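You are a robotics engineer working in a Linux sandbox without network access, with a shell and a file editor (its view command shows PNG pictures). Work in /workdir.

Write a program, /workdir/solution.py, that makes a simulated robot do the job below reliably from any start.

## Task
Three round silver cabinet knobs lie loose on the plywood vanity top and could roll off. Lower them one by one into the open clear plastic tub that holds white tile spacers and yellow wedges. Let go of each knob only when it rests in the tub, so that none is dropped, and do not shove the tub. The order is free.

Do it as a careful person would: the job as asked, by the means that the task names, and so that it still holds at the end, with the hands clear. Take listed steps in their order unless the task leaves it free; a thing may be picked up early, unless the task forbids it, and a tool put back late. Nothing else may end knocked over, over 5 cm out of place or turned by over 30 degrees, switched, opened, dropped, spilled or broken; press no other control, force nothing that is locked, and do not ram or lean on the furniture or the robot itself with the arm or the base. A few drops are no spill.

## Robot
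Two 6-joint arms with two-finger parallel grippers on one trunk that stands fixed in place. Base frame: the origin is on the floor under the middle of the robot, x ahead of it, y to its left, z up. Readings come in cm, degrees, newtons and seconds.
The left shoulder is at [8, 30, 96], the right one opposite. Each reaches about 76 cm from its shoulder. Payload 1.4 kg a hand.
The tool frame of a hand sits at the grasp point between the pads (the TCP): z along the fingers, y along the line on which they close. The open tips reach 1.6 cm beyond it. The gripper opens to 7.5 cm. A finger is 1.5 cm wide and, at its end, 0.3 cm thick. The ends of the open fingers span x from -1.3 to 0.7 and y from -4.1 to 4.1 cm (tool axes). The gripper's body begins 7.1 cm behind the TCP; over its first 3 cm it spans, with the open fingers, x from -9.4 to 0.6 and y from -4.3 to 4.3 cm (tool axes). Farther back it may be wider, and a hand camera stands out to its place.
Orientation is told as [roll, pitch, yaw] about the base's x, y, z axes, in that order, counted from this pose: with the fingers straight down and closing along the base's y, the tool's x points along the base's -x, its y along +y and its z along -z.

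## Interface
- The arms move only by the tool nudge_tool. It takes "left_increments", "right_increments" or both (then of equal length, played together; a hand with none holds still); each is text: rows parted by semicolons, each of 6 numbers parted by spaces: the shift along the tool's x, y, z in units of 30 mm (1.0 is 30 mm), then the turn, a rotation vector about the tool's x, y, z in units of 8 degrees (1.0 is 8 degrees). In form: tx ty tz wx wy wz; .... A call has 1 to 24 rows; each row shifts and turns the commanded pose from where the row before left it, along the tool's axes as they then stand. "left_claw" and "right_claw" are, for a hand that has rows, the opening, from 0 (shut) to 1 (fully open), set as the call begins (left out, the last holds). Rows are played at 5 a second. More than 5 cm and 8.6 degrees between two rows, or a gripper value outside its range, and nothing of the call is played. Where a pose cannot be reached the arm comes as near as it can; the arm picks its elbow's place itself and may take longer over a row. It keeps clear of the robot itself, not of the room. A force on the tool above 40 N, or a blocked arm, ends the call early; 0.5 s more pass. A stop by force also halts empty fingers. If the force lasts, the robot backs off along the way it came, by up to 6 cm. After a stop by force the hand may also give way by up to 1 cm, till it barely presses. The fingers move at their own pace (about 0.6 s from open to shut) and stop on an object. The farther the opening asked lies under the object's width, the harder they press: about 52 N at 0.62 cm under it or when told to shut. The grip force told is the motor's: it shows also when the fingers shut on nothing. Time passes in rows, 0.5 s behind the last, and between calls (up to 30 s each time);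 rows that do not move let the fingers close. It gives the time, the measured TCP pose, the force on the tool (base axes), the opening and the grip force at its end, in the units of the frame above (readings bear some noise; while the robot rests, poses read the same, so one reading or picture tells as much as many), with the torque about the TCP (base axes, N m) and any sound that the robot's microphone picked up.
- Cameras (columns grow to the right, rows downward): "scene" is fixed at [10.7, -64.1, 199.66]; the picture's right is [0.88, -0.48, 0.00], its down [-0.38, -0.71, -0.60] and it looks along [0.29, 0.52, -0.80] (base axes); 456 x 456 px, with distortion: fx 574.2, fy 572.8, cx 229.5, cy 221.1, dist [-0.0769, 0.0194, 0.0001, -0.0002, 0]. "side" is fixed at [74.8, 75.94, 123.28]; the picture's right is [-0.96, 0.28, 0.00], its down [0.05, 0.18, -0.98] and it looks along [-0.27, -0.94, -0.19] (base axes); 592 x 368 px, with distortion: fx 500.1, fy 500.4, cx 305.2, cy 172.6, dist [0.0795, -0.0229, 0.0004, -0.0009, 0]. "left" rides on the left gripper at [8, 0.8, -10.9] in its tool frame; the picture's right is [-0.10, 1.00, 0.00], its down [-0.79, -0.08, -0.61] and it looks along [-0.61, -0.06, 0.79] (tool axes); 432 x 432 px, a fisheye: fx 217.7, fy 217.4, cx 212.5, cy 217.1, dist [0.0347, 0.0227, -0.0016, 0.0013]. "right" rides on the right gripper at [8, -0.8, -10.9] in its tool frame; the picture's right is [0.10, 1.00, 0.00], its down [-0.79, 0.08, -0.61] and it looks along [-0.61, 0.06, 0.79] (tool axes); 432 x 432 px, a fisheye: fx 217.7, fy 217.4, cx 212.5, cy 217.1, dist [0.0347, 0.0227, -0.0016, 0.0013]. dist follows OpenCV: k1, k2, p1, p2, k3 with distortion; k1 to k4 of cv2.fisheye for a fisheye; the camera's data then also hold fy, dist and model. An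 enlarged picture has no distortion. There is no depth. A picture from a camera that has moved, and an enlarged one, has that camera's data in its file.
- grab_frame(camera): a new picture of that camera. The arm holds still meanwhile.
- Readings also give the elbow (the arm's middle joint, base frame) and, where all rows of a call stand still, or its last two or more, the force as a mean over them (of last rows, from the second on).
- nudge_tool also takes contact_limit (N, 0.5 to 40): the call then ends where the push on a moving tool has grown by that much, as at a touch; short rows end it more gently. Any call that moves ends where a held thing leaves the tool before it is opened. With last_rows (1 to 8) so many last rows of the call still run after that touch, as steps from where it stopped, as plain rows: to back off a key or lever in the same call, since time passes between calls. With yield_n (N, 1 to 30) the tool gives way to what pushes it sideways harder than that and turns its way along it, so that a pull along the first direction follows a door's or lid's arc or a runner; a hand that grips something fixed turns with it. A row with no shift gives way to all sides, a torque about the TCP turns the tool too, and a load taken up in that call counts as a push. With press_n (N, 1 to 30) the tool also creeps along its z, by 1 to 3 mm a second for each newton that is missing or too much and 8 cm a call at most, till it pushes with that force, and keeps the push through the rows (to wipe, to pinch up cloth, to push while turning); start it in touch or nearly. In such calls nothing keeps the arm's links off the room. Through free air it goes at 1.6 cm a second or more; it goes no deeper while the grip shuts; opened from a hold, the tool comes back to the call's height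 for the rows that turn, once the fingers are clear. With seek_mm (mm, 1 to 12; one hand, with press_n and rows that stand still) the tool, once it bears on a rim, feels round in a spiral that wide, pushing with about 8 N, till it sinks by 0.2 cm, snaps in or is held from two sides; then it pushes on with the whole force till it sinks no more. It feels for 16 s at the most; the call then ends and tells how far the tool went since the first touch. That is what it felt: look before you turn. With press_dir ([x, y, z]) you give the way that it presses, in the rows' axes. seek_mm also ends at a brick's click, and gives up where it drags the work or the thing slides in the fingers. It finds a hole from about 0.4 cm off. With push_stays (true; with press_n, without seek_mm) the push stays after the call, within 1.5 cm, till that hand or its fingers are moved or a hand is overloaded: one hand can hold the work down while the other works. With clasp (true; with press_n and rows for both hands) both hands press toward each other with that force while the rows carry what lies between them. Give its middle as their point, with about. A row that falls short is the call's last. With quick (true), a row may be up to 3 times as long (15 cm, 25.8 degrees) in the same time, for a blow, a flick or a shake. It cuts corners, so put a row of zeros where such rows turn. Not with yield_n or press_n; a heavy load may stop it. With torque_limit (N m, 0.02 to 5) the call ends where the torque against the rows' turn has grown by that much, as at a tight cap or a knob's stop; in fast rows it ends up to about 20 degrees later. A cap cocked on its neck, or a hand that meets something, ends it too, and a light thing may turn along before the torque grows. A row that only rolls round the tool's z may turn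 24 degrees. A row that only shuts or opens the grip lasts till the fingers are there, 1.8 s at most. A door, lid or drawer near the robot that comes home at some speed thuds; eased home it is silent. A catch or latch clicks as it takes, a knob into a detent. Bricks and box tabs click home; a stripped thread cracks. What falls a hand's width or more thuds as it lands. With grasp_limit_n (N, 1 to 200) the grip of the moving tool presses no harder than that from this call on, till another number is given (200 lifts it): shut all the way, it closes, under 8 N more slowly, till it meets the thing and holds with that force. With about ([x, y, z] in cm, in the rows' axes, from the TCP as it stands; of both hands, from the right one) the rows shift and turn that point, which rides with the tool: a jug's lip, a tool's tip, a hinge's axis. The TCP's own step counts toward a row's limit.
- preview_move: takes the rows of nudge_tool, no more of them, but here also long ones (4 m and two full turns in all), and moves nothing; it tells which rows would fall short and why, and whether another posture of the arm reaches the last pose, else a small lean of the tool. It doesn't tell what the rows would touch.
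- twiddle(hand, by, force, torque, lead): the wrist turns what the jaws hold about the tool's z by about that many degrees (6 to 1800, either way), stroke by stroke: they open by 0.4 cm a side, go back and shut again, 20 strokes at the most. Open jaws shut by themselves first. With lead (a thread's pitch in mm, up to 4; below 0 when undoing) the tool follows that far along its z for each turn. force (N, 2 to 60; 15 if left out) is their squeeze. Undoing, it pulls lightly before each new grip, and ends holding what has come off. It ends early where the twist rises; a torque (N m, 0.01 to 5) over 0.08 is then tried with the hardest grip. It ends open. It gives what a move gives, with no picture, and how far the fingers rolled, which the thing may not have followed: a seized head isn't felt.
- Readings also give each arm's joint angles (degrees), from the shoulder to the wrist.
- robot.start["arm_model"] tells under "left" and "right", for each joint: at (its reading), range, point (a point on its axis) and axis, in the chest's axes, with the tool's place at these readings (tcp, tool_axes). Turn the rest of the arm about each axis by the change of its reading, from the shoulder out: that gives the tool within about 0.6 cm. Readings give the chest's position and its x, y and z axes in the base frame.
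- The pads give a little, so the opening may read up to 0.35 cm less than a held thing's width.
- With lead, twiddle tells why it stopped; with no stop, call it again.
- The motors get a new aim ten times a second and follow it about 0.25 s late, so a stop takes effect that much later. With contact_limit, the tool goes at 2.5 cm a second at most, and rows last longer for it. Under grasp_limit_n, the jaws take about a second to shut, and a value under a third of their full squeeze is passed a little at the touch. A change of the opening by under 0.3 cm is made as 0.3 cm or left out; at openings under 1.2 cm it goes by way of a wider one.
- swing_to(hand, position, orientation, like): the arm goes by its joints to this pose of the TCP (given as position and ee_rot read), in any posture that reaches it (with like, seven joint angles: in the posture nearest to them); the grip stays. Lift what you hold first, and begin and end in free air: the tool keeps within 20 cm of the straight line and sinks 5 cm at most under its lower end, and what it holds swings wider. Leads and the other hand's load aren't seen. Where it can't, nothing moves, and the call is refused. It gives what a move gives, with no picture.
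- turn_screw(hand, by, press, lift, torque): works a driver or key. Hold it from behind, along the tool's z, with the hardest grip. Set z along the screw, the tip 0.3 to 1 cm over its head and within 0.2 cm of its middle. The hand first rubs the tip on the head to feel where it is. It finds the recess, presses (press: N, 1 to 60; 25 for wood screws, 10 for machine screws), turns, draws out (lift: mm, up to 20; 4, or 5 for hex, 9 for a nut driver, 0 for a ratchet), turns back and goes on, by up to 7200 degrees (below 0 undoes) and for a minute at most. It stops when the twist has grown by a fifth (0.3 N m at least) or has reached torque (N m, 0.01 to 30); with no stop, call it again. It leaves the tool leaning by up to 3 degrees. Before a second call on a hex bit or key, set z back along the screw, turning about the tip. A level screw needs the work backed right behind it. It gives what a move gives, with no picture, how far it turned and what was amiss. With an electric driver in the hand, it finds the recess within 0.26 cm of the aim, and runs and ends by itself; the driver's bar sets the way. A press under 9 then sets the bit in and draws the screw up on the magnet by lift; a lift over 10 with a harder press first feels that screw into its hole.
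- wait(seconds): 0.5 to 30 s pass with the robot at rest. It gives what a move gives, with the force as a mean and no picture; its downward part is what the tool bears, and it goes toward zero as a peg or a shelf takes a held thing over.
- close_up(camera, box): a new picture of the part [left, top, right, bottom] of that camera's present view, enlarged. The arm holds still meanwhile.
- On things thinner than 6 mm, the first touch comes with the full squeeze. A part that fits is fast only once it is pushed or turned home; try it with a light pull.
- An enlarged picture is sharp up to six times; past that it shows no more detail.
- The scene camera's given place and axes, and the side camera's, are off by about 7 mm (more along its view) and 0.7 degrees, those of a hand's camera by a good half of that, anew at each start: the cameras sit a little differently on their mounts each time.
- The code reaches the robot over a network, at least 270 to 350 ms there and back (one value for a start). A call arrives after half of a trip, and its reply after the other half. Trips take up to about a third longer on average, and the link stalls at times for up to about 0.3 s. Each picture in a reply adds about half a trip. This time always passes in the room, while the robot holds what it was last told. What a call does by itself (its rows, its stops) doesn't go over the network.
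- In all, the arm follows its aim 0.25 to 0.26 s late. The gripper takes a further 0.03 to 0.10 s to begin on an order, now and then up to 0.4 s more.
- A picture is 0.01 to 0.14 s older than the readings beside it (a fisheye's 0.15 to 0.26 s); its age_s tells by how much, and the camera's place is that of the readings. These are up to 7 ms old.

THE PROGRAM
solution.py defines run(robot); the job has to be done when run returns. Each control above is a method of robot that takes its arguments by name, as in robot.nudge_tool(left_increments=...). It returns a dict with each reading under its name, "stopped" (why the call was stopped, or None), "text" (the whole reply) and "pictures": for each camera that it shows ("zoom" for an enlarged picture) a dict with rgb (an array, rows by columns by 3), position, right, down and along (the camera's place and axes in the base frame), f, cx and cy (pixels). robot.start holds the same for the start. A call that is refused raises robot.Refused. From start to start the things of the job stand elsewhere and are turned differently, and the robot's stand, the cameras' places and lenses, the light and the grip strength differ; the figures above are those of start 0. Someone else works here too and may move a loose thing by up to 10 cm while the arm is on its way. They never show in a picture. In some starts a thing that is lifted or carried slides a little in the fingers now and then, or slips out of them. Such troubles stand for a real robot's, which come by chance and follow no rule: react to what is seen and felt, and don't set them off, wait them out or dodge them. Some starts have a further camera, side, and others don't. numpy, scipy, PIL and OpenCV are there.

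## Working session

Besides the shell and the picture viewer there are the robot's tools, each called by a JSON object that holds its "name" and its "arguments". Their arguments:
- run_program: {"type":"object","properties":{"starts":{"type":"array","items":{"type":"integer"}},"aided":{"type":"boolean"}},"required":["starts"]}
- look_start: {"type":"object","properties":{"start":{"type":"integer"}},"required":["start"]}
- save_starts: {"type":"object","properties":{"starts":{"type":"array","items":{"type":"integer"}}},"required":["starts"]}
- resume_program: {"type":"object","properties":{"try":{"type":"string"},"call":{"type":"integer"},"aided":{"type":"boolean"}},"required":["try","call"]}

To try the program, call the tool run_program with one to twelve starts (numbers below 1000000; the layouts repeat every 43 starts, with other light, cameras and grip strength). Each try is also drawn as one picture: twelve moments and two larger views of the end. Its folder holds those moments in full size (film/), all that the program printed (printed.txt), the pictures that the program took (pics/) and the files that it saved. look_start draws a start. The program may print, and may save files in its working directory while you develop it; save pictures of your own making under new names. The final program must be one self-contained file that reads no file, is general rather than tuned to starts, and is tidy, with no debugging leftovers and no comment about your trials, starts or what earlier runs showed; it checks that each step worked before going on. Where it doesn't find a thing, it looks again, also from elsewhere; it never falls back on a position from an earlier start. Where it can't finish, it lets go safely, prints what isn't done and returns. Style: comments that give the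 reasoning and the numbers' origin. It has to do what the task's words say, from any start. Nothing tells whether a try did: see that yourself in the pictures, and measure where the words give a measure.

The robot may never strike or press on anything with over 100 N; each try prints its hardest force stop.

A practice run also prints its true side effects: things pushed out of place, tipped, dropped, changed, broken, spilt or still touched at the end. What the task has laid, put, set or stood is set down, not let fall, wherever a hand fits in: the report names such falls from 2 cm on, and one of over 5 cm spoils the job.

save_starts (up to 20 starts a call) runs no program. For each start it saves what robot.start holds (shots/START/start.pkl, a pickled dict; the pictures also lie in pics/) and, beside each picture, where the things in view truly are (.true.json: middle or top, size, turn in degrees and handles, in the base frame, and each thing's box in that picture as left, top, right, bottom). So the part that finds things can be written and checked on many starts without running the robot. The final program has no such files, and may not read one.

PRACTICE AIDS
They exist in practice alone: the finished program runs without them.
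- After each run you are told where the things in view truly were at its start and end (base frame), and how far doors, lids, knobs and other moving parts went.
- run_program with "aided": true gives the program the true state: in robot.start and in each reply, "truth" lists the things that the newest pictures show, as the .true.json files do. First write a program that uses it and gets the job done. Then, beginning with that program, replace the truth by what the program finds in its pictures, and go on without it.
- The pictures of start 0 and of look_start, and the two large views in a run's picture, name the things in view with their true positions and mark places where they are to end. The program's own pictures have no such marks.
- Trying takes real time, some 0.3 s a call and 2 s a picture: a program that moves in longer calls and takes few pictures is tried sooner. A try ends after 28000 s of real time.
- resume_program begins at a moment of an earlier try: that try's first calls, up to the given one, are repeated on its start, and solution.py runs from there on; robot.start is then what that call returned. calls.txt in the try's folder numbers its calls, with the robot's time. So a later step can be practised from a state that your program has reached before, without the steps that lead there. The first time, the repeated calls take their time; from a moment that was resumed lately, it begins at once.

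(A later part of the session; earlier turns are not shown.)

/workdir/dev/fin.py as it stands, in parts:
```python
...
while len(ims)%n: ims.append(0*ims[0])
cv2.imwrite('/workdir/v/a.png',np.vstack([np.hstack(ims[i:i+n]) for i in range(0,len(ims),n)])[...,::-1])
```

```bash
cd /workdir && sed -n 1260,1660p solution.py
```

```text
        if np.linalg.norm((arm.hand.at - self.origin.at)[:2]) > 3:
            self.get_clear(arm)
            self.travel(arm, self.origin)

    def withdraw(self, arm):
        """Take the arm home. A knob that it still holds is first put down where it came from, or else right below."""
        for may_carry in (True, True, False):
            try:
                if arm.held is not None and may_carry:
                    self.go_back(arm)
                if arm.held is not None:
                    self.set_back(arm)
                if self.room.box is not None and np.linalg.norm(arm.hand.at - arm.home.at) > 6:
                    self.get_clear(arm)
                    self.travel(arm, arm.home)
                return
            except Setback as setback:
                print(f"Setback: {setback}.")

    # Finding things from afar

    def survey(self):
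        """Find the box, the tub and the loose knobs; with the hand cameras what the scene camera lacks."""
        view = self.scene.look()
        rough, _ = find_box(view)
        box, quality = find_box(self.scene.close_up(rough.at + BOX_HEIGHT * UP, 14))
        if self.room.box is None or quality > 0.5:  # 0.7 to 0.9 with the whole lid in sight
            self.room.box = box
        self.find_tub(self.scene, view)
        earlier, self.room.loose = self.room.loose, []
        self.find_knobs(self.scene, view)
        # A knob that the scene camera doesn't show stays on the list until a hand finds it gone.
        self.hidden = [knob for knob in earlier if not count_near(knob, self.room.loose, 4.5)][: self.missing]
        self.room.loose += self.hidden
        for outwards, arm in itertools.product((-25, 10), self.arms):
            if self.room.tub is not None and not self.missing:
                return
            self.look_around(arm, outwards)

    def look_around(self, arm, outwards):
        """From high above the front edge, with the fingers out of its way, a hand camera sees all the top."""
        try:
            self.travel(arm, arm.outstretched(outwards, 36, 27, 46))
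            view = arm.look()
            if self.room.tub is None:
                self.find_tub(arm, view)
            self.hidden += self.find_knobs(arm, view)
        except Setback as setback:
            print(f"Setback: {setback}.")
        self.withdraw(arm)

    def find_tub(self, camera, view):
        known = self.room.tub
        guesses = guess_tub(view, known)
        if not guesses:
            return False
        near = camera.close_up(guesses[0].place(TubShape.middle), 11)
        tub, quality = match_tub(near, guesses, self.room.stowed, tilt=0.7)
        tub = on_vanity(near, tub, TubShape.middle)
        # Knobs shift and hide the wedges, so the first sight holds unless the tub has clearly been moved.
        if known is None or not tub_stayed(view, known) or (quality > 0.4 and tub.angle_to(known) > 12):
            self.room.tub = tub
        return True

    def find_knobs(self, camera, view):
        """Check knob-like blobs in close-ups until no knob is missing; gives the new ones."""
        found = []
        guesses = [guess for guess in knob_candidates(view) if self.room.inside_tub(guess.at) < 0]
        for rank, guess in enumerate(guesses):
            # Even with all knobs in the tub, the likeliest blob is checked.
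            if rank and not self.missing:
                break
            # A knob that has rolled up to the tub mirrors it and merges with it, so it ranks and scores lower.
            beside_tub = self.room.off_tub(guess.at) < BERTH
            if rank >= 10 and not beside_tub:
                continue
            near = camera.close_up(guess.place(KNOB_MIDDLE), 7)
            if camera is self.scene:
                knob, quality = match_knob(near, attitudes(guess), 1.2)
                knob = on_vanity(near, knob, KNOB_MIDDLE)
            else:  # the hand's slant is in doubt, so the knob's size tells the range better
                knob, quality = match_knob(near, attitudes(guess), 1.2, (0.88, 1.0, 1.12))
                knob = resting(knob)
            matches = quality > KNOB_MATCH + (-0.03 if beside_tub else 0.03)
            known = count_near(knob, self.room.loose, 2.5 if camera is self.scene else 5)
            refuted = count_near(knob, self.misses, 1.5) >= 2
            if matches and not known and not refuted and self.room.inside_tub(knob.place(KNOB_WAIST)) < 0:
                self.room.loose.append(knob)
                found.append(knob)
        return found

    # Deciding

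    def ways(self):
        """For each loose knob: the arms and pushes that may serve, with their ratings of the spots."""
        model = Pose.standing(0, 0)
        held = grip_pose(model, aimed(0, PICK_TILT)).inverse() @ model
        drops = {arm: plan_drops(arm, self.room, held, SPOTS).score for arm in self.arms}

        def rating(score, taker):
            # Near a knob the hand knows the box and the tub only through the scene camera: 0.4 cm less well.
            return np.minimum(score - 0.4, drops[taker]) + 0.1 * (score - ROOMY)

        for knob in self.room.loose:
            ways = [(arm, None, rating(plan_pick(arm, self.room, knob).score, arm)) for arm in self.arms]
            if max(way[2].max() for way in ways) < 0.6:
                for arm, taker in itertools.permutations(self.arms):
                    push = plan_push(arm, taker, self.room, knob)
                    ways.append((arm, push, rating(push.score, taker) - 0.2))
            if any(np.isfinite(way[2].max()) for way in ways):
                yield knob, ways

    def choose(self):
        """The next arm and knob, and the push if that knob first has to be brought into reach."""
        tasks = list(self.ways()) if self.room.tub is not None and self.room.loose else []
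        if not tasks:
            return None, None, None
        tasks = tasks[:KNOB_COUNT]
        spots = allot([np.max([way[2] for way in ways], axis=0) for _, ways in tasks])
        choices = []
        for (knob, ways), spot in zip(tasks, spots):
            arm, push, _ = max(ways, key=lambda way: (way[2][spot], way[2].max()))
            # A knob that gave trouble waits, and far spots come first, so that no hand reaches over a knob.
            tries = count_near(knob, self.visits, 2)
            reach = np.linalg.norm(self.room.tub.place(SPOTS[spot]) - arm.linkage.base)
            choices.append(((-tries, push is not None, reach), (arm, knob, push)))
        return max(choices, key=lambda choice: choice[0])[1]

    # Taking a knob

    def match_near(self, arm, knob, reach):
        view = arm.close_up(knob.place(KNOB_MIDDLE), 2.2 + reach)
        seen, quality = match_knob(view, [knob], reach, 1 + np.linspace(-0.12, 0.12, 5))
        if quality < KNOB_MATCH + 0.05:
            # It may have rolled or toppled. Among so many guesses, chance matches score a little higher.
            other, score = match_knob(view, attitudes(knob), reach, (0.92, 1.0, 1.08))
            seen, quality = max((seen, quality), (other, score - 0.05), key=by_score)
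        if quality < KNOB_MATCH:
            self.miss(arm, knob)
        return seen

    def miss(self, arm, knob):
        arm.doubt = SCENE_DOUBT  # the hand may as well be out of place as the knob
        self.room.loose.remove(knob)
        self.misses.append(self.visits[-1])
        raise Setback("the knob is not where it was")

    def sight_knob(self, arm, knob, reach):
        """Look at a knob on the vanity, and correct its pose and the hand's height and slant."""
        seen = self.match_near(arm, knob, reach)
        if self.room.inside_tub(seen.place(KNOB_WAIST)) > 1 + arm.doubt:  # it shows through the wall
            self.miss(arm, knob)
        found = arm.learn(seen)
        knob.at, knob.axes = found.at, found.axes

    def align_with_scene(self, arm, knob):
        """Find the hand's error by a knob that the scene camera has placed, or by the tub if that is near."""
        by_tub = self.room.off_tub(knob.at) < BERTH + 1 and self.sight_tub(arm)
        if knob in self.hidden:
            return
        seen = self.match_near(arm, knob, arm.doubt + 2 * by_tub + 1)
        nearest = min(self.room.loose, key=lambda other: apart(other, seen))
        if by_tub:
            # Seen flat through the wall, the wedges' range is a centimetre in doubt: the smaller gap holds.
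            if self.room.off_tub(seen.place(KNOB_WAIST)) < self.room.off_tub(nearest.place(KNOB_WAIST)):
                return
            arm.doubt = ARM_DOUBT
        if apart(nearest, seen) > 2 and count_near(knob, self.visits, 1) == 1:
            # So great an error may as well be a knob that has been moved since.
            if match_knob(self.scene.close_up(nearest.place(KNOB_MIDDLE), 7), [nearest], 0.5)[1] < KNOB_MATCH:
                raise Setback("the knob may have been moved")
        arm.learn(seen, nearest)
        for other in self.arms:
            if other.doubt == SCENE_DOUBT:
                other.offset, other.doubt = arm.offset * [1, 1, 0], 2.5

    def plan_pick(self, arm, knob, axes):
        plan = plan_pick(arm, self.room, knob, axes)
        if not np.isfinite(plan.score):
            raise Setback("the knob is out of this arm's reach after all")
        return plan

    def approach(self, arm, knob, axes=None):
        """Bring the open fingers down on either side of the knob."""
        arm.open(PICK_OPENING)
        hover = self.plan_pick(arm, knob, axes).hover
        lookout = plan_lookout(arm, self.room, hover, (0, 3, 6, 9))
        if not np.allclose(lookout.at, hover.at):
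            self.travel(arm, lookout)
            self.align_with_scene(arm, knob)
        for attempt in range(3):
            plan = self.plan_pick(arm, knob, axes)
            if attempt and np.linalg.norm(plan.hover.at - arm.hand.at) < 3 and plan.hover.angle_to(arm.hand) < 10:
                break
            self.travel(arm, plan.hover)
            if attempt == 0:
                self.align_with_scene(arm, knob)
            self.sight_knob(arm, knob, arm.doubt + 2.5)
        # At half the height the tips are still above the knob, and its place is seen to a millimetre.
        self.hover_over(arm, knob, grip_pose(knob, plan.hand.axes).towards(plan.hover, 0.5))
        self.straddle(arm, knob, plan.hand.axes)

    def hover_over(self, arm, knob, goal):
        arm.move(goal)
        arm.settle(np.r_[goal.at[:2], arm.hand.at[2]], 0.25)
        self.sight_knob(arm, knob, 1.2)

    def straddle(self, arm, knob, axes):
        """Set the fingertips down beside the knob. They don't slide on the vanity, so they aim from above it."""
        for _ in range(4):
            self.hover_over(arm, knob, arm.linkage.raised(grip_pose(knob, axes), 1.2))
            goal = grip_pose(knob, axes)
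            arm.move(goal)
            arm.settle(goal.at, 0.22)
            self.sight_knob(arm, knob, 1.0)
            if on_pads(arm.hand.inverse() @ knob):
                return
        raise Setback("the fingers did not get round the knob")

    def push(self, arm, knob, push):
        self.approach(arm, knob, push.axes)
        for stroke in range(push.strokes):
            if stroke:
                self.straddle(arm, knob, push.axes)
            arm.settle(arm.hand.at + 0.25 * UP, 0.15)  # or the fingertips would stick on the vanity
            touch = arm.hand.at + (PICK_OPENING - KNOB_WIDTH) / 2 * push.way
            goal = touch + STROKE * push.way
            arm.shift(goal - arm.hand.at)
            arm.settle(goal, 0.5)
            knob.at = knob.at + max((arm.hand.at - touch) @ push.way, 0) * push.way
            self.sight_knob(arm, knob, 1.8)
        arm.move(grip_pose(knob, push.axes))

    def sight_held(self, arm):
        """Measure how the knob sits in the fingers; it may have slid, swung square to the pads, or rolled."""
        knob, closing = arm.hand @ arm.held, arm.hand.axes[:, 1]
        likely = [np.zeros(3)]
        if endwise(arm.held):
            likely.append(np.cross(knob.axes[:, 2], closing) * np.sign(knob.axes[:, 2] @ closing))
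        # Its rings look alike, so a roll (by 0.3 radians here) is believed only where nothing else matches.
        rolls = [0.3 * side * axis for axis in (closing, np.cross(closing, UP)) for side in (1, -1)]
        view = arm.close_up(knob.place(KNOB_MIDDLE), 3.2)
        for turns in (likely, rolls):
            guesses = [knob.turned_about(grip_point(knob, arm.hand.axes), spun(turn)) for turn in turns]
            seen, quality = match_knob(view, guesses, 0.8, (0.95, 1.0, 1.05))
            held = arm.hand.inverse() @ seen
            # The fingers hide part of the outline, so less of a match will do if it lies midway between them.
            if quality > 0.8 * KNOB_MATCH and abs(grip_point(held)[1]) < 0.3:
                arm.held = held
                return

    def pick(self, arm, knob):
        self.approach(arm, knob)
        arm.shut(SOFT_GRIP)
        # The pads give 0.05 cm more under the firm grip. More than that, and a low rim is creeping off them.
        least = arm.width - 0.09 if stands(knob) else 0

        def holds(held):
            return arm.width > least and right_width(held, arm.width)

        if holds(arm.hand.inverse() @ knob):
            arm.shut(FIRM_GRIP)
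        if not holds(arm.hand.inverse() @ knob):
            arm.open(PICK_OPENING)
            raise Setback("the fingers did not close squarely on the knob")
        arm.held = arm.hand.inverse() @ knob
        self.origin = arm.linkage.raised(arm.hand, 5).moved(self.room.berth(arm.hand.at))
        self.room.loose.remove(knob)
        self.rise(arm, 2)
        self.sight_held(arm)
        if not holds(arm.held) or not on_pads(arm.held, 0.15):
            raise Setback("the grip was too poor to carry the knob")

    # Setting it down

    def descend(self, arm, floor):
        """Lower the held knob until it bears on something, and tell its height over the floor then.

        The force readings are too coarse to feel a touch, and the stretched arm wavers up and down by
        half a centimetre. But fore and aft it is steady, until a touch bends the soft wrist."""
        ahead = unit(arm.hand.axes[:, 2] * [1, 1, 0])
        leads = []
        while True:
            gap = lowest_point(arm.hand @ arm.held) - floor
            leads.append(arm.lead @ ahead)
            creep = np.median(leads) - leads[-1]
            if gap < -2:  # deeper than the spacers give
                return np.inf
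            # Where no touch is expected yet it takes a clearer sign, and where one is overdue a fainter one.
            if creep > CREEP * np.interp(gap, [-0.2, 0.6], [0.4, 1.6]) or arm.lead[2] < -STALL:
                return gap
            arm.shift(-np.clip(gap / 3, 0.2, 1.0) * UP)

    def set_back(self, arm):
        """Put the held knob down on the vanity, straight below."""
        self.descend(arm, TOP)
        self.room.loose.append(resting(arm.hand @ arm.held))
        arm.open(PICK_OPENING)

    def sight_tub(self, arm):
        """Correct the hand's pose by the wedges, if they are seen well enough where they are expected."""
        slant = 1.5 + arm.doubt  # the hand's slant is off by about a degree more for each cm of doubt
        seen, quality = match_tub(arm.look(), [self.room.tub], self.room.stowed, slant)
        reach = arm.doubt + 0.9  # the last sight may have been that much off too
        likely = np.linalg.norm(seen.at - self.room.tub.at) < reach and seen.angle_to(resting(seen)) < 2.5 * slant
        if quality < TUB_MATCH or not likely:
            return False
        arm.doubt = reach
        self.room.tub = arm.learn(seen, self.room.tub)
        return True

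    def choose_spot(self, arm, barred):
        rating = plan_drops(arm, self.room, arm.held, SPOTS).score
        for spot in barred:
            rating = rating - 0.5 * crowding(SPOTS, spot)
        others = [np.max([way[2] for way in ways], axis=0) for _, ways in self.ways()]
        if others:  # a knob that is set down near the arm would be in the way of the later ones
            reach = np.linalg.norm(self.room.tub.place(SPOTS) - arm.linkage.base, axis=1)
            rating = rating + 0.03 * (reach - reach.mean())
        if not np.isfinite(rating.max()):
            raise Setback("no spot in the tub is in reach")
        return SPOTS[allot([rating] + others[: KNOB_COUNT - 1])[0]]

    def plan_drop(self, arm, spot):
        """The best way to set the held knob down at the spot or next to it, and the height of its support."""
        near = SPOTS[np.linalg.norm((SPOTS - spot)[:, :2], axis=1) < 1.1]
        plans = plan_drops(arm, self.room, arm.held, near)
        best = np.argmax(plans.score - 0.8 * np.linalg.norm(near - spot, axis=1))
        if not np.isfinite(plans.score[best]):
            raise Setback("the spot in the tub is out of reach after all")
        return plans.hand[best], plans.hover[best], TOP + near[best][2]

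    def look_into_tub(self, arm, spot):
        """Right above the tub the camera looks past the wedges, so the hand first looks from short of it."""
        _, hover, _ = self.plan_drop(arm, spot)
        self.travel(arm, plan_lookout(arm, self.room, hover, (8, 6, 4, 0)))
        self.sight_held(arm)
        return self.sight_tub(arm)

    def lower_into_tub(self, arm, spot, tolerance):
        for attempt in range(3):
            goal, hover, floor = self.plan_drop(arm, spot)
            if attempt and np.linalg.norm(hover.at - arm.hand.at) < 1.5 and hover.angle_to(arm.hand) < 12:
                break
            self.travel(arm, hover)
            self.sight_tub(arm)
        for share in (0.9, 0.6, 0.35):
            via = goal.towards(hover, share)
            arm.move(via, step=0.7)
            arm.settle(np.r_[via.at[:2], arm.hand.at[2]], 0.25)
            if share < 0.9:
                self.sight_tub(arm)
        self.sight_held(arm)
        if self.descend(arm, floor) > tolerance:
            raise Setback("the knob did not come to rest on the wedges")

    def stow(self, arm):
        barred = []
        # The touch comes within 0.4 cm of the expected height, unless the wedges have been shifted.
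        for tolerance in (0.4, 0.55, 0.7, 0.85):
            try:
                barred.append(self.choose_spot(arm, barred))
                if self.look_into_tub(arm, barred[-1]):
                    barred[-1] = self.choose_spot(arm, barred[:-1])  # the hand's error is known better now
                elif len(barred) == 1 and not tub_stayed(self.scene.look(), self.room.tub):
                    raise Setback("the tub is not seen where it was")
                self.lower_into_tub(arm, barred[-1], tolerance)
                break
            except Setback as setback:
                if arm.held is None:
                    raise
                print(f"Setback: {setback}.")
            # Back where the knob came from, the arm is out of the cameras' way.
            self.go_back(arm)
            tub = self.room.tub
            if not self.find_tub(self.scene, self.scene.look()):
                self.find_tub(arm, arm.look())
            if self.room.tub is not tub:
                barred = []
        else:
            raise Setback("the knob could not be set down in the tub")
        knob = arm.hand @ arm.held
        arm.open(RELEASE_OPENING)
        self.room.stowed.append(self.room.tub.inverse() @ knob)
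        self.get_clear(arm)
        self.sight_stowed(arm, knob)

    def sight_stowed(self, arm, knob):
        """See where the knob just released has settled, so that the next ones keep off it."""
        level = UP * (lowest_point(knob) - TOP)
        guesses = [guess.moved(level) for guess in attitudes(knob)]
        seen, quality = match_knob(arm.close_up(knob.place(KNOB_MIDDLE), 4), guesses, 1.2, (0.95, 1.0, 1.05))
        if quality > KNOB_MATCH and apart(seen, knob) < 2.5:
            self.room.stowed[-1] = self.room.tub.inverse() @ seen


def run(robot):
    Job(robot).run()
```

```bash
cd /workdir && cp solution.py final_v6.py && md5sum solution.py
```

```text
bdf17793f95d1aff64d559fcf7fb962b  solution.py
```

{"name": "run_program", "arguments": {"starts": [20,21,22,23,24,25], "aided": false}}

```text
start 20: the program ran to its end; ended at 297 s after 183 calls; force stops 0; side effects: none; picture: runs/040_start20/film.png
truly, at the start (base frame, cm): cabinet knob middle [55.7, 21.9, 90.8], turned 16.0 degrees; clear plastic tub middle [61.3, 6.7, 93.5], turned 20.0 degrees; cabinet knob middle [48.2, 6.7, 90.8], turned -96.0 degrees; cabinet knob middle [41.9, 13.8, 90.8], turned 108.0 degrees; construction screw middle [45.9, -14.5, 90.4], turned -88.0 degrees; construction screw middle [45.9, -14.5, 91.2], turned 92.0 degrees; construction screw middle [45.9, -14.5, 92.0], turned -88.0 degrees; construction screw middle [45.9, -14.5, 92.8], turned 91.0 degrees; construction screw middle [47.0, -15.1, 90.4], turned 92.0 degrees; construction screw middle [47.0, -15.1, 91.2], turned -88.0 degrees; construction screw middle [45.9, -14.5, 93.6], turned -88.0 degrees; construction screw middle [47.0, -15.1, 92.0], turned 92.0 degrees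; construction screw middle [47.0, -15.1, 92.8], turned -88.0 degrees; construction screw middle [47.0, -15.1, 93.6], turned 91.0 degrees; bit holder middle [48.6, -16.5, 94.7], turned -88.0 degrees; construction screw middle [48.0, -14.4, 90.4], turned -89.0 degrees
truly, at the end (base frame, cm): cabinet knob middle [60.8, 8.4, 93.6], turned 33.0 degrees; clear plastic tub middle [61.3, 6.7, 93.5], turned 20.0 degrees; cabinet knob middle [61.8, 4.2, 93.7], turned -157.0 degrees; cabinet knob middle [65.0, 7.9, 93.9], turned 157.0 degrees
Setback: the knob is not where it was.
3 of 3 knobs were set down in the tub.
Not done: a knob is still on the vanity, at x 70, y 13.

start 21: the program ran to its end; ended at 399 s after 249 calls; force stops 0; side effects: none; picture: runs/040_start21/film.png
truly, at the start (base frame, cm): cabinet knob middle [39.7, 31.4, 90.8], turned 11.0 degrees; clear plastic tub middle [57.3, 2.8, 93.5], turned 7.0 degrees; cabinet knob middle [42.5, -0.8, 90.8], turned -125.0 degrees; cabinet knob middle [45.1, 8.0, 90.8], turned 36.0 degrees; construction screw middle [40.9, -19.5, 90.4], turned -88.0 degrees; construction screw middle [40.9, -19.5, 91.2], turned 92.0 degrees; construction screw middle [42.0, -20.1, 90.4], turned 92.0 degrees; construction screw middle [40.9, -19.5, 92.0], turned -88.0 degrees; construction screw middle [42.0, -20.1, 91.2], turned -88.0 degrees; construction screw middle [42.0, -20.1, 92.0], turned 92.0 degrees; construction screw middle [40.9, -19.5, 92.8], turned 91.0 degrees; construction screw middle [42.0, -20.1, 92.8], turned -88.0 degrees; construction screw middle [40.9, -19.5, 93.6], turned -88.0 degrees; construction screw middle [42.0, -20.1, 93.6], turned 91.0 degrees; bit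 holder middle [43.6, -21.5, 94.7], turned -88.0 degrees; construction screw middle [43.0, -19.4, 91.2], turned 92.0 degrees
truly, at the end (base frame, cm): cabinet knob middle [57.3, -1.4, 93.4], turned -84.0 degrees; clear plastic tub middle [57.3, 2.8, 93.5], turned 7.0 degrees; cabinet knob middle [60.9, 3.1, 93.8], turned -117.0 degrees; cabinet knob middle [56.5, 4.9, 93.6], turned 76.0 degrees; bit holder middle [43.6, -21.5, 94.7], turned -88.0 degrees; construction screw middle [40.9, -19.5, 93.6], turned -88.0 degrees; construction screw middle [40.9, -19.5, 92.8], turned 91.0 degrees; construction screw middle [40.9, -19.5, 91.2], turned 92.0 degrees; screw box middle [43.5, -19.7, 98.0], turned -88.0 degrees; construction screw middle [43.0, -19.4, 90.4], turned -89.0 degrees; construction screw middle [45.0, -19.3, 93.6], turned -88.0 degrees; screw box lid middle [43.5, -19.7, 107.3], turned to -0.0 degrees (shut 0.0, open 168.0); construction screw middle [46.1, -19.9, 92.8], turned -88.0 degrees
truly, parts that move: screw box lid turns from 0 (shut) to 168 (open) degrees: -0 at the start, -0 to -0 on the way, -0 at the end; left chest top drawer slides from 0 (shut) to 412 (open) mm: 0 at the start, 0 to 0 on the way, 0 at the end
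Setback: a knob slipped out of the fingers.
Setback: the knob is not where it was.
Setback: a knob slipped out of the fingers.
Setback: the left arm stopped: stopped in row 5 (left hand): the held thing left the tool; the commanded pose is now the measured one.
3 of 3 knobs were set down in the tub.

start 22: the program ran to its end; ended at 368 s after 228 calls; force stops 0; side effects: none; picture: runs/040_start22/film.png
truly, at the start (base frame, cm): cabinet knob middle [60.3, 19.9, 90.8], turned 38.0 degrees; clear plastic tub middle [63.8, 1.7, 93.5], turned 107.0 degrees; cabinet knob middle [61.0, -12.1, 90.8], turned 22.0 degrees; cabinet knob middle [46.8, -6.1, 90.8], turned -173.0 degrees; construction screw middle [50.9, -24.5, 92.8], turned 91.0 degrees; construction screw middle [50.9, -24.5, 93.6], turned -88.0 degrees; construction screw middle [53.0, -24.4, 90.4], turned -89.0 degrees; construction screw middle [53.0, -24.4, 91.2], turned 92.0 degrees; construction screw middle [54.0, -25.0, 90.4], turned 92.0 degrees; bit holder middle [53.6, -26.5, 94.7], turned -88.0 degrees; construction screw middle [54.0, -25.0, 91.2], turned -88.0 degrees; construction screw middle [54.0, -25.0, 93.6], turned 92.0 degrees; screw box middle [53.5, -24.7, 98.0], turned -88.0 degrees; construction screw middle [55.0, -24.3, 90.4], turned -88.0 degrees; construction screw middle [55.0, -24.3, 91.2], turned 91.0 degrees; construction screw middle [55.0, -24.3, 92.0], turned -88.0 degrees
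truly, at the end (base frame, cm): cabinet knob middle [62.3, -1.9, 93.9], turned -15.0 degrees; clear plastic tub middle [63.3, 1.6, 93.5], turned 108.0 degrees; cabinet knob middle [64.0, 1.6, 93.5], turned 37.0 degrees; cabinet knob middle [66.8, 3.2, 93.7], turned 166.0 degrees; construction screw middle [50.9, -24.5, 93.6], turned -88.0 degrees; construction screw middle [50.9, -24.5, 92.8], turned 91.0 degrees; construction screw middle [50.9, -24.5, 92.0], turned -88.0 degrees; construction screw middle [50.9, -24.5, 91.2], turned 92.0 degrees; construction screw middle [50.9, -24.5, 90.4], turned -88.0 degrees; construction screw middle [52.0, -25.1, 92.0], turned 92.0 degrees; construction screw middle [52.0, -25.1, 91.2], turned -88.0 degrees; construction screw middle [52.0, -25.1, 90.4], turned 92.0 degrees; bit holder middle [53.6, -26.5, 94.7], turned -88.0 degrees; screw box middle [53.5, -24.7, 98.0], turned -88.0 degrees; construction screw middle [54.0, -25.0, 93.6], turned 92.0 degrees; construction screw middle [54.0, -25.0, 92.0], turned 92.0 degrees
truly, parts that move: screw box lid turns from 0 (shut) to 168 (open) degrees: -0 at the start, -0 to -0 on the way, -0 at the end
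Setback: the knob is not where it was.
Setback: the knob did not come to rest on the wedges.
3 of 3 knobs were set down in the tub.

start 23: the program ran to its end; ended at 307 s after 209 calls; force stops 0; side effects: none; picture: runs/040_start23/film.png
truly, at the start (base frame, cm): cabinet knob middle [54.9, 16.5, 90.8], turned -24.0 degrees; clear plastic tub middle [56.3, 0.3, 93.5], turned -99.0 degrees; cabinet knob middle [48.3, -14.7, 90.8], turned -126.0 degrees; cabinet knob middle [38.9, 7.8, 90.8], turned -172.0 degrees; construction screw middle [40.9, -24.5, 90.4], turned -88.0 degrees; construction screw middle [40.9, -24.5, 91.2], turned 92.0 degrees; construction screw middle [40.9, -24.5, 92.0], turned -88.0 degrees; construction screw middle [42.0, -25.1, 90.4], turned 92.0 degrees; construction screw middle [40.9, -24.5, 92.8], turned 91.0 degrees; construction screw middle [42.0, -25.1, 91.2], turned -88.0 degrees; construction screw middle [42.0, -25.1, 92.0], turned 92.0 degrees; construction screw middle [40.9, -24.5, 93.6], turned -88.0 degrees; construction screw middle [42.0, -25.1, 92.8], turned -88.0 degrees; construction screw middle [42.0, -25.1, 93.6], turned 91.0 degrees; bit holder middle [43.6, -26.5, 94.7], turned -88.0 degrees; construction screw middle [43.0, -24.4, 91.2], turned 92.0 degrees
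truly, at the end (base frame, cm): cabinet knob middle [56.0, 1.1, 93.7], turned -28.0 degrees; clear plastic tub middle [56.3, 0.3, 93.5], turned -99.0 degrees; cabinet knob middle [55.7, -2.9, 93.9], turned -151.0 degrees; cabinet knob middle [59.3, 2.8, 93.9], turned -149.0 degrees; construction screw middle [40.9, -24.5, 93.6], turned -88.0 degrees; construction screw middle [40.9, -24.5, 92.8], turned 91.0 degrees; bit holder middle [43.6, -26.5, 94.7], turned -88.0 degrees; construction screw middle [40.9, -24.5, 92.0], turned -88.0 degrees; construction screw middle [42.0, -25.1, 93.6], turned 91.0 degrees; construction screw middle [40.9, -24.5, 91.2], turned 92.0 degrees; construction screw middle [42.0, -25.1, 92.8], turned -88.0 degrees; construction screw middle [42.0, -25.1, 92.0], turned 92.0 degrees; construction screw middle [40.9, -24.5, 90.4], turned -88.0 degrees; construction screw middle [42.0, -25.1, 91.2], turned -88.0 degrees; construction screw middle [42.0, -25.1, 90.4], turned 92.0 degrees; screw box middle [43.5, -24.7, 98.0], turned -88.0 degrees
truly, parts that move: screw box lid turns from 0 (shut) to 168 (open) degrees: -0 at the start, -0 to -0 on the way, -0 at the end
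3 of 3 knobs were set down in the tub.

start 24: the program ran to its end; ended at 334 s after 211 calls; force stops 0; side effects: none; picture: runs/040_start24/film.png
truly, at the start (base frame, cm): cabinet knob middle [43.5, 10.5, 90.8], turned 167.0 degrees; clear plastic tub middle [56.7, 3.2, 93.5], turned -97.0 degrees; cabinet knob middle [42.3, -6.6, 90.8], turned 170.0 degrees; cabinet knob middle [37.4, 20.0, 90.8], turned -58.0 degrees; construction screw middle [40.9, -19.5, 90.4], turned -88.0 degrees; construction screw middle [40.9, -19.5, 91.2], turned 92.0 degrees; construction screw middle [42.0, -20.1, 90.4], turned 92.0 degrees; construction screw middle [40.9, -19.5, 92.0], turned -88.0 degrees; construction screw middle [42.0, -20.1, 91.2], turned -88.0 degrees; construction screw middle [42.0, -20.1, 92.0], turned 92.0 degrees; construction screw middle [40.9, -19.5, 92.8], turned 91.0 degrees; construction screw middle [42.0, -20.1, 92.8], turned -88.0 degrees; construction screw middle [40.9, -19.5, 93.6], turned -88.0 degrees; construction screw middle [42.0, -20.1, 93.6], turned 91.0 degrees; bit holder middle [43.6, -21.5, 94.7], turned -88.0 degrees; construction screw middle [43.0, -19.4, 91.2], turned 92.0 degrees
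truly, at the end (base frame, cm): cabinet knob middle [54.3, 4.6, 93.6], turned 174.0 degrees; clear plastic tub middle [56.7, 3.2, 93.5], turned -97.0 degrees; cabinet knob middle [59.6, 3.4, 93.6], turned 154.0 degrees; cabinet knob middle [56.2, 0.3, 93.9], turned -121.0 degrees; bit holder middle [43.6, -21.5, 94.7], turned -88.0 degrees; construction screw middle [40.9, -19.5, 93.6], turned -88.0 degrees; screw box middle [43.5, -19.7, 98.0], turned -88.0 degrees; construction screw middle [43.0, -19.4, 93.6], turned -89.0 degrees; construction screw middle [44.0, -20.0, 92.8], turned -88.0 degrees; screw box lid middle [43.5, -19.7, 107.3], turned to -0.0 degrees (shut 0.0, open 168.0); construction screw middle [45.0, -19.3, 93.6], turned -88.0 degrees; construction screw middle [46.1, -19.9, 93.6], turned 92.0 degrees; construction screw middle [46.1, -19.9, 92.8], turned -88.0 degrees; construction screw middle [46.1, -19.9, 92.0], turned 92.0 degrees; construction screw middle [46.1, -19.9, 91.2], turned -88.0 degrees; construction screw middle [46.1, -19.9, 90.4], turned 92.0 degrees
truly, parts that move: screw box lid turns from 0 (shut) to 168 (open) degrees: -0 at the start, -0 to -0 on the way, -0 at the end
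Setback: a knob slipped out of the fingers.
3 of 3 knobs were set down in the tub.

start 25: the program ran to its end; ended at 393 s after 256 calls; force stops 0; side effects: none; picture: runs/040_start25/film.png
truly, at the start (base frame, cm): cabinet knob middle [56.0, 26.3, 90.8], turned -86.0 degrees; clear plastic tub middle [59.3, 0.3, 93.5], turned -170.0 degrees; cabinet knob middle [46.5, 6.1, 90.8], turned 119.0 degrees; cabinet knob middle [53.6, 20.0, 90.8], turned 10.0 degrees; construction screw middle [45.9, -14.5, 90.4], turned -88.0 degrees; construction screw middle [45.9, -14.5, 91.2], turned 92.0 degrees; construction screw middle [45.9, -14.5, 92.0], turned -88.0 degrees; construction screw middle [45.9, -14.5, 92.8], turned 91.0 degrees; construction screw middle [47.0, -15.1, 90.4], turned 92.0 degrees; construction screw middle [47.0, -15.1, 91.2], turned -88.0 degrees; construction screw middle [45.9, -14.5, 93.6], turned -88.0 degrees; construction screw middle [47.0, -15.1, 92.0], turned 92.0 degrees; construction screw middle [47.0, -15.1, 92.8], turned -88.0 degrees; construction screw middle [47.0, -15.1, 93.6], turned 91.0 degrees; bit holder middle [48.6, -16.5, 94.7], turned -88.0 degrees; construction screw middle [48.0, -14.4, 90.4], turned -89.0 degrees
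truly, at the end (base frame, cm): cabinet knob middle [57.2, -2.9, 93.2], turned -169.0 degrees; clear plastic tub middle [58.3, -0.2, 93.5], turned -166.0 degrees; cabinet knob middle [60.7, 0.4, 93.3], turned 125.0 degrees; cabinet knob middle [62.8, -1.5, 94.0], turned 16.0 degrees
truly, parts that move: screw box lid turns from 0 (shut) to 168 (open) degrees: -0 at the start, -0 to -0 on the way, -0 at the end; left chest top drawer slides from 0 (shut) to 412 (open) mm: 0 at the start, 0 to 0 on the way, 0 at the end
Setback: the knob is not where it was.
Setback: the knob did not come to rest on the wedges.
Setback: the knob did not come to rest on the wedges.
3 of 3 knobs were set down in the tub.
```

View /workdir/runs/040_start25/film.png

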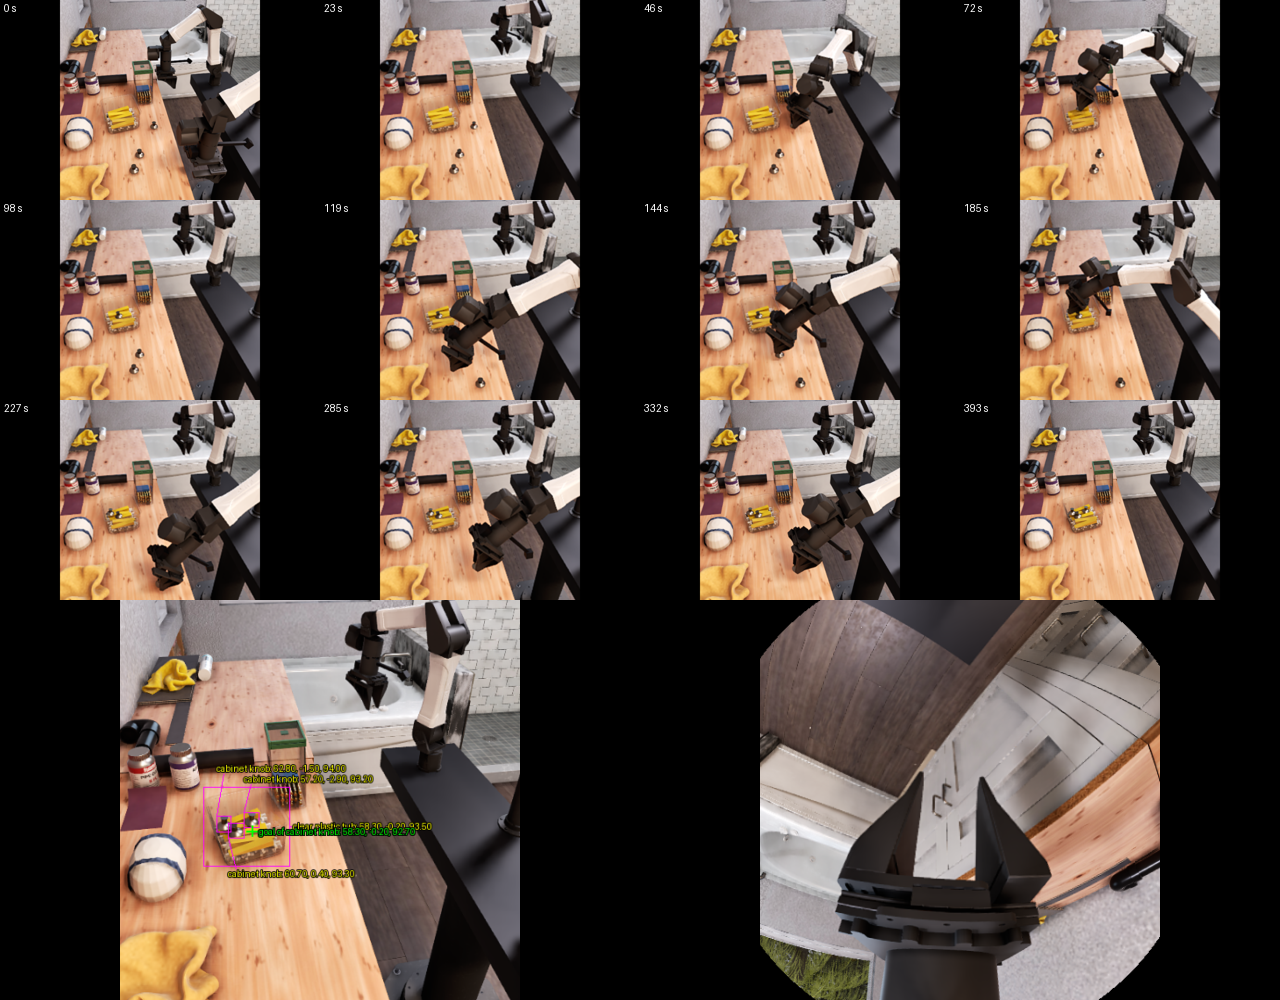

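```bash
cd /workdir && ls runs/040_start25 runs/040_start25/pics | head -130; cat runs/040_start25/calls.txt | cut -c1-170 | head -270
```

```text
runs/040_start25:
calls.txt
film
film.png
pics
printed.txt
solution.py

runs/040_start25/pics:
000_left.json
000_left.png
000_right.json
000_right.png
000_scene.json
000_scene.png
000_side.json
000_side.png
001_zoom.json
001_zoom.png
006_zoom.json
006_zoom.png
011_scene.json
011_scene.png
012_zoom.json
012_zoom.png
013_zoom.json
013_zoom.png
014_zoom.json
014_zoom.png
015_zoom.json
015_zoom.png
016_zoom.json
016_zoom.png
022_zoom.json
022_zoom.png
024_zoom.json
024_zoom.png
025_zoom.json
025_zoom.png
028_zoom.json
028_zoom.png
030_zoom.json
030_zoom.png
034_zoom.json
034_zoom.png
039_zoom.json
039_zoom.png
046_zoom.json
046_zoom.png
047_right.json
047_right.png
051_right.json
051_right.png
054_right.json
054_right.png
057_right.json
057_right.png
058_zoom.json
058_zoom.png
071_zoom.json
071_zoom.png
078_scene.json
078_scene.png
079_zoom.json
079_zoom.png
080_zoom.json
080_zoom.png
081_zoom.json
081_zoom.png
082_zoom.json
082_zoom.png
086_zoom.json
086_zoom.png
087_zoom.json
087_zoom.png
096_zoom.json
096_zoom.png
100_scene.json
100_scene.png
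101_zoom.json
101_zoom.png
102_zoom.json
102_zoom.png
103_zoom.json
103_zoom.png
104_zoom.json
104_zoom.png
108_zoom.json
108_zoom.png
109_zoom.json
109_zoom.png
114_zoom.json
114_zoom.png
116_zoom.json
116_zoom.png
121_zoom.json
121_zoom.png
126_zoom.json
126_zoom.png
131_zoom.json
131_zoom.png
132_left.json
132_left.png
135_left.json
135_left.png
138_left.json
138_left.png
140_left.json
140_left.png
141_zoom.json
141_zoom.png
152_zoom.json
152_zoom.png
157_scene.json
157_scene.png
158_zoom.json
158_zoom.png
159_zoom.json
159_zoom.png
160_zoom.json
160_zoom.png
163_zoom.json
163_zoom.png
165_zoom.json
165_zoom.png
170_zoom.json
170_zoom.png
172_zoom.json
172_zoom.png
180_zoom.json
1 0.2 s close_up
2 1.8 s nudge_tool
3 3.7 s nudge_tool
4 6.9 s nudge_tool
5 7.2 s close_up
6 9.1 s nudge_tool
7 10.9 s nudge_tool
8 14.1 s nudge_tool
9 14.4 s grab_frame
10 15.1 s close_up
11 15.9 s close_up
12 16.6 s close_up
13 17.6 s close_up
14 18.6 s close_up
15 22.8 s nudge_tool
16 27.6 s nudge_tool
17 29.8 s nudge_tool
18 30.1 s close_up
19 32.4 s nudge_tool
20 32.7 s close_up
21 33.4 s close_up
22 35.3 s nudge_tool
23 35.6 s close_up
24 37.3 s nudge_tool
25 37.6 s close_up
26 39.2 s nudge_tool
27 40.4 s nudge_tool
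28 40.7 s close_up
29 43.6 s nudge_tool
30 45.1 s nudge_tool
31 46.5 s nudge_tool
32 46.8 s close_up
33 52.9 s nudge_tool
34 54.3 s nudge_tool
35 57.4 s nudge_tool
36 58.6 s nudge_tool
37 58.9 s close_up
38 59.5 s grab_frame
39 65.1 s nudge_tool
40 66.3 s nudge_tool
41 66.6 s grab_frame
42 68.1 s nudge_tool
43 69.8 s nudge_tool
44 70.1 s grab_frame
45 71.9 s nudge_tool
46 72.2 s grab_frame
47 72.7 s close_up
48 74.4 s nudge_tool
49 75.7 s nudge_tool
50 76.9 s nudge_tool
51 78.0 s nudge_tool
52 79.0 s nudge_tool
53 80.0 s nudge_tool
54 81.0 s nudge_tool
55 82.1 s nudge_tool
56 83.9 s nudge_tool
57 86.6 s nudge_tool
58 86.9 s close_up
59 89.6 s nudge_tool
60 92.2 s nudge_tool
61 93.5 s nudge_tool
62 98.5 s nudge_tool
63 98.8 s grab_frame
64 99.5 s close_up
65 100.3 s close_up
66 100.9 s close_up
67 101.8 s close_up
68 106.1 s nudge_tool
69 111.0 s nudge_tool
70 111.3 s close_up
71 112.2 s close_up
72 114.5 s nudge_tool
73 115.5 s nudge_tool
74 116.6 s nudge_tool
75 117.6 s nudge_tool
76 118.6 s nudge_tool
77 119.7 s nudge_tool
78 120.0 s close_up
79 123.1 s nudge_tool
80 127.7 s nudge_tool
81 128.0 s grab_frame
82 128.7 s close_up
83 129.5 s close_up
84 130.1 s close_up
85 131.0 s close_up
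86 135.1 s nudge_tool
87 140.2 s nudge_tool
88 140.6 s close_up
89 141.8 s close_up
90 143.9 s nudge_tool
91 144.9 s nudge_tool
92 146.0 s nudge_tool
93 146.5 s close_up
94 148.0 s nudge_tool
95 148.4 s close_up
96 149.9 s nudge_tool
97 150.9 s nudge_tool
98 151.9 s nudge_tool
99 152.3 s close_up
100 155.2 s nudge_tool
101 156.6 s nudge_tool
102 158.0 s nudge_tool
103 159.3 s nudge_tool
104 159.6 s close_up
105 165.1 s nudge_tool
106 166.9 s nudge_tool
107 168.3 s nudge_tool
108 168.7 s close_up
109 169.2 s grab_frame
110 174.5 s nudge_tool
111 174.9 s grab_frame
112 176.3 s nudge_tool
113 178.0 s nudge_tool
114 178.3 s grab_frame
115 180.0 s nudge_tool
116 180.4 s grab_frame
117 180.9 s close_up
118 182.4 s nudge_tool
119 183.7 s nudge_tool
120 184.9 s nudge_tool
121 185.9 s nudge_tool
122 187.1 s nudge_tool
123 188.2 s nudge_tool
124 189.6 s nudge_tool
125 192.0 s nudge_tool
126 193.5 s nudge_tool
127 193.8 s close_up
128 197.5 s nudge_tool
129 198.7 s nudge_tool
130 203.9 s nudge_tool
131 204.3 s grab_frame
132 204.9 s close_up
133 205.8 s close_up
134 206.4 s close_up
135 210.4 s nudge_tool
136 214.9 s nudge_tool
137 215.2 s close_up
138 216.0 s close_up
139 218.1 s nudge_tool
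140 219.1 s nudge_tool
141 220.2 s nudge_tool
142 221.2 s nudge_tool
143 221.5 s close_up
144 223.2 s nudge_tool
145 223.6 s close_up
146 225.1 s nudge_tool
147 226.1 s nudge_tool
148 227.2 s nudge_tool
149 228.2 s nudge_tool
150 229.2 s nudge_tool
151 230.3 s nudge_tool
152 230.6 s close_up
153 233.3 s nudge_tool
154 234.7 s nudge_tool
155 236.3 s nudge_tool
156 236.7 s close_up
157 241.3 s nudge_tool
158 244.8 s nudge_tool
159 245.1 s close_up
160 245.7 s grab_frame
161 250.5 s nudge_tool
162 250.8 s grab_frame
163 252.5 s nudge_tool
164 253.9 s nudge_tool
165 255.5 s nudge_tool
166 256.8 s nudge_tool
167 257.8 s nudge_tool
168 258.8 s nudge_tool
169 260.1 s nudge_tool
170 261.4 s nudge_tool
171 261.8 s grab_frame
172 263.6 s nudge_tool
173 263.9 s grab_frame
174 264.4 s close_up
175 266.1 s nudge_tool
176 267.5 s nudge_tool
177 268.9 s nudge_tool
178 270.1 s nudge_tool
179 271.2 s nudge_tool
180 272.3 s nudge_tool
181 273.3 s nudge_tool
182 275.9 s nudge_tool
183 278.5 s nudge_tool
184 282.1 s nudge_tool
185 283.3 s nudge_tool
186 284.9 s nudge_tool
187 285.3 s grab_frame
188 285.9 s close_up
189 293.0 s nudge_tool
190 294.8 s nudge_tool
191 295.1 s close_up
192 295.7 s grab_frame
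193 298.6 s nudge_tool
194 300.1 s nudge_tool
195 300.4 s grab_frame
196 302.0 s nudge_tool
197 302.3 s grab_frame
198 302.8 s grab_frame
199 304.1 s nudge_tool
200 305.7 s nudge_tool
201 306.0 s grab_frame
202 307.7 s nudge_tool
203 308.0 s grab_frame
204 308.5 s close_up
205 310.0 s nudge_tool
206 311.2 s nudge_tool
207 312.5 s nudge_tool
208 313.5 s nudge_tool
209 314.5 s nudge_tool
210 315.6 s nudge_tool
211 316.6 s nudge_tool
212 317.6 s nudge_tool
213 318.7 s nudge_tool
214 321.5 s nudge_tool
215 323.5 s nudge_tool
216 328.5 s nudge_tool
217 330.4 s nudge_tool
218 331.7 s nudge_tool
219 332.0 s grab_frame
220 332.6 s close_up
221 338.2 s nudge_tool
222 340.3 s nudge_tool
223 340.6 s close_up
224 341.2 s grab_frame
225 344.3 s nudge_tool
226 348.1 s nudge_tool
227 351.9 s nudge_tool
228 352.3 s grab_frame
229 353.7 s nudge_tool
230 355.1 s nudge_tool
231 355.5 s grab_frame
232 357.3 s nudge_tool
233 357.6 s grab_frame
234 358.1 s close_up
235 359.8 s nudge_tool
236 361.1 s nudge_tool
237 362.3 s nudge_tool
238 363.6 s nudge_tool
239 364.8 s nudge_tool
240 365.8 s nudge_tool
241 366.9 s nudge_tool
242 367.9 s nudge_tool
243 368.9 s nudge_tool
244 370.1 s nudge_tool
245 371.5 s nudge_tool
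246 374.2 s nudge_tool
247 375.8 s nudge_tool
248 376.2 s close_up
249 379.7 s nudge_tool
250 380.9 s nudge_tool
251 385.6 s nudge_tool
252 390.0 s nudge_tool
253 390.3 s grab_frame
254 391.0 s close_up
255 391.9 s close_up
256 392.5 s close_up
```

```bash
cd /workdir && ls runs/040_start25/pics/*.png | xargs -n1 basename | tr '\n' ' '; cat dev/sp.py | head -40; cat src/z_dev.py
```

```text
000_left.png 000_right.png 000_scene.png 000_side.png 001_zoom.png 006_zoom.png 011_scene.png 012_zoom.png 013_zoom.png 014_zoom.png 015_zoom.png 016_zoom.png 022_zoom.png 024_zoom.png 025_zoom.png 028_zoom.png 030_zoom.png 034_zoom.png 039_zoom.png 046_zoom.png 047_right.png 051_right.png 054_right.png 057_right.png 058_zoom.png 071_zoom.png 078_scene.png 079_zoom.png 080_zoom.png 081_zoom.png 082_zoom.png 086_zoom.png 087_zoom.png 096_zoom.png 100_scene.png 101_zoom.png 102_zoom.png 103_zoom.png 104_zoom.png 108_zoom.png 109_zoom.png 114_zoom.png 116_zoom.png 121_zoom.png 126_zoom.png 131_zoom.png 132_left.png 135_left.png 138_left.png 140_left.png 141_zoom.png 152_zoom.png 157_scene.png 158_zoom.png 159_zoom.png 160_zoom.png 163_zoom.png 165_zoom.png 170_zoom.png 172_zoom.png 180_zoom.png 184_zoom.png 188_zoom.png 189_left.png 191_left.png 201_left.png 203_left.png 204_zoom.png 219_scene.png 220_zoom.png 223_zoom.png 224_left.png 227_left.png 230_left.png 231_left.png 234_left.png 236_left.png 237_zoom.png 253_scene.png 254_zoom.png 257_zoom.png 258_left.png 263_left.png 266_left.png 268_left.png 269_zoom.png 284_zoom.png 289_scene.png 290_zoom.png 291_zoom.png 292_zoom.png from lib import *
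import sys
def calls(run):
    d=sorted(glob.glob('/workdir/runs/*'+run))[-1]
    return [e for e in pickle.load(open(d+'/log.pkl','rb')) if e[0]!='note']
if __name__=='__main__':
    ims=[]; run=None
    for a in sys.argv[2:]:
        if 'start' in a: L=calls(a); run=a; continue
        for p in L[int(a)][2]['pictures'].values():
            im=cv2.resize(np.ascontiguousarray(p['rgb']),(480,480)); cv2.putText(im,run+' #'+a,(5,20),0,0.6,(0,255,0),2); ims.append(im)
    save('a.png',tile(ims,int(sys.argv[1])))


import pickle as _pickle, traceback as _tb, time as _time, builtins as _bi
np.set_printoptions(precision=2, suppress=True, linewidth=200)
_LOG = []
_TXT = open("notes.txt", "w")
def _say(*a): _bi.print(*a, file=_TXT, flush=True)
def print(*a): _say(">>", *a); _bi.print(*a)
def _fmt(a):
    if isinstance(a, Pose):
        z = a.axes[:, 2]
        if z[2] > 0.9: return "<%s yaw%.0f ax%s>" % (a.at, bearing(a.axes[:, 0]), np.degrees(z[:2]).round(1))
        return "<%s h%.0f t%.1f>" % (a.at, bearing(z), math.degrees(math.acos(np.clip(-z[2], -1, 1))))
    if isinstance(a, (float, np.floating)): return "%.2f" % a
    return str(a)
def note(*args):
    _LOG.append(("note", args[0], [(a.at.copy(), a.axes.copy()) if isinstance(a, Pose) else a for a in args[1:]]))
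    _say("   ", *map(_fmt, args))
class _Spy:
    def __init__(self, robot):
        self._r, self.start, self.Refused, self.n = robot, robot.start, robot.Refused, 0
        _LOG.append(("start", {}, robot.start))
    def __getattr__(self, name):
        def call(**kw):
            r = getattr(self._r, name)(**kw); self.n += 1
            _LOG.append((name, kw, r))
            if r.get("pictures") and "truth" in r:
                _say("#%d" % self.n, kw.get("camera"), [(t["name"][:3], t["centre"], t.get("tilt") if "knob" in t["name"] else t.get("yaw")) for t in r["truth"] if "knob" in t["name"] or "tub" in t["name"]])
            elif r.get("pictures"): _say("#%d" % self.n, kw.get("camera"))
            odd = [l for l in r["text"].split("\n") if not l.startswith(("left_", "right_", "chest", "clock", "left joints allow", "right joints allow")) and l.strip()]
            if name == "nudge_tool" and (odd or r.get("stopped")): _say("#%d" % self.n, "TEXT", r.get("clock"), r.get("stopped"), odd)
            return r
        return call
_run = run
def run(robot):
    try: _run(_Spy(robot))
    except Exception: print("CRASH", _tb.format_exc())
    finally: _pickle.dump(_LOG, open("log.pkl", "wb"))
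```

```bash
cd /workdir && cat > dev/tp.py <<'EOF'
import sys, cv2, numpy as np, glob
# tile pictures of a plain run: tp.py ncols run n1 n2 ...
n=int(sys.argv[1]); run=sys.argv[2]; ims=[]
for a in sys.argv[3:]:
    f=glob.glob('/workdir/runs/%s/pics/%03d_*.png'%(run,int(a)))[0]
    im=cv2.resize(cv2.imread(f),(480,480)); cv2.putText(im,a,(5,20),0,0.7,(0,255,0),2); ims.append(im)
while len(ims)%n: ims.append(ims[0]*0)
cv2.imwrite('/workdir/v/a.png',np.vstack([np.hstack(ims[i:i+n]) for i in range(0,len(ims),n)]))
EOF
python dev/tp.py 4 040_start25 13 80 102 159 220 254 291 152 189 191 201 203
```

```text
(no output)
```

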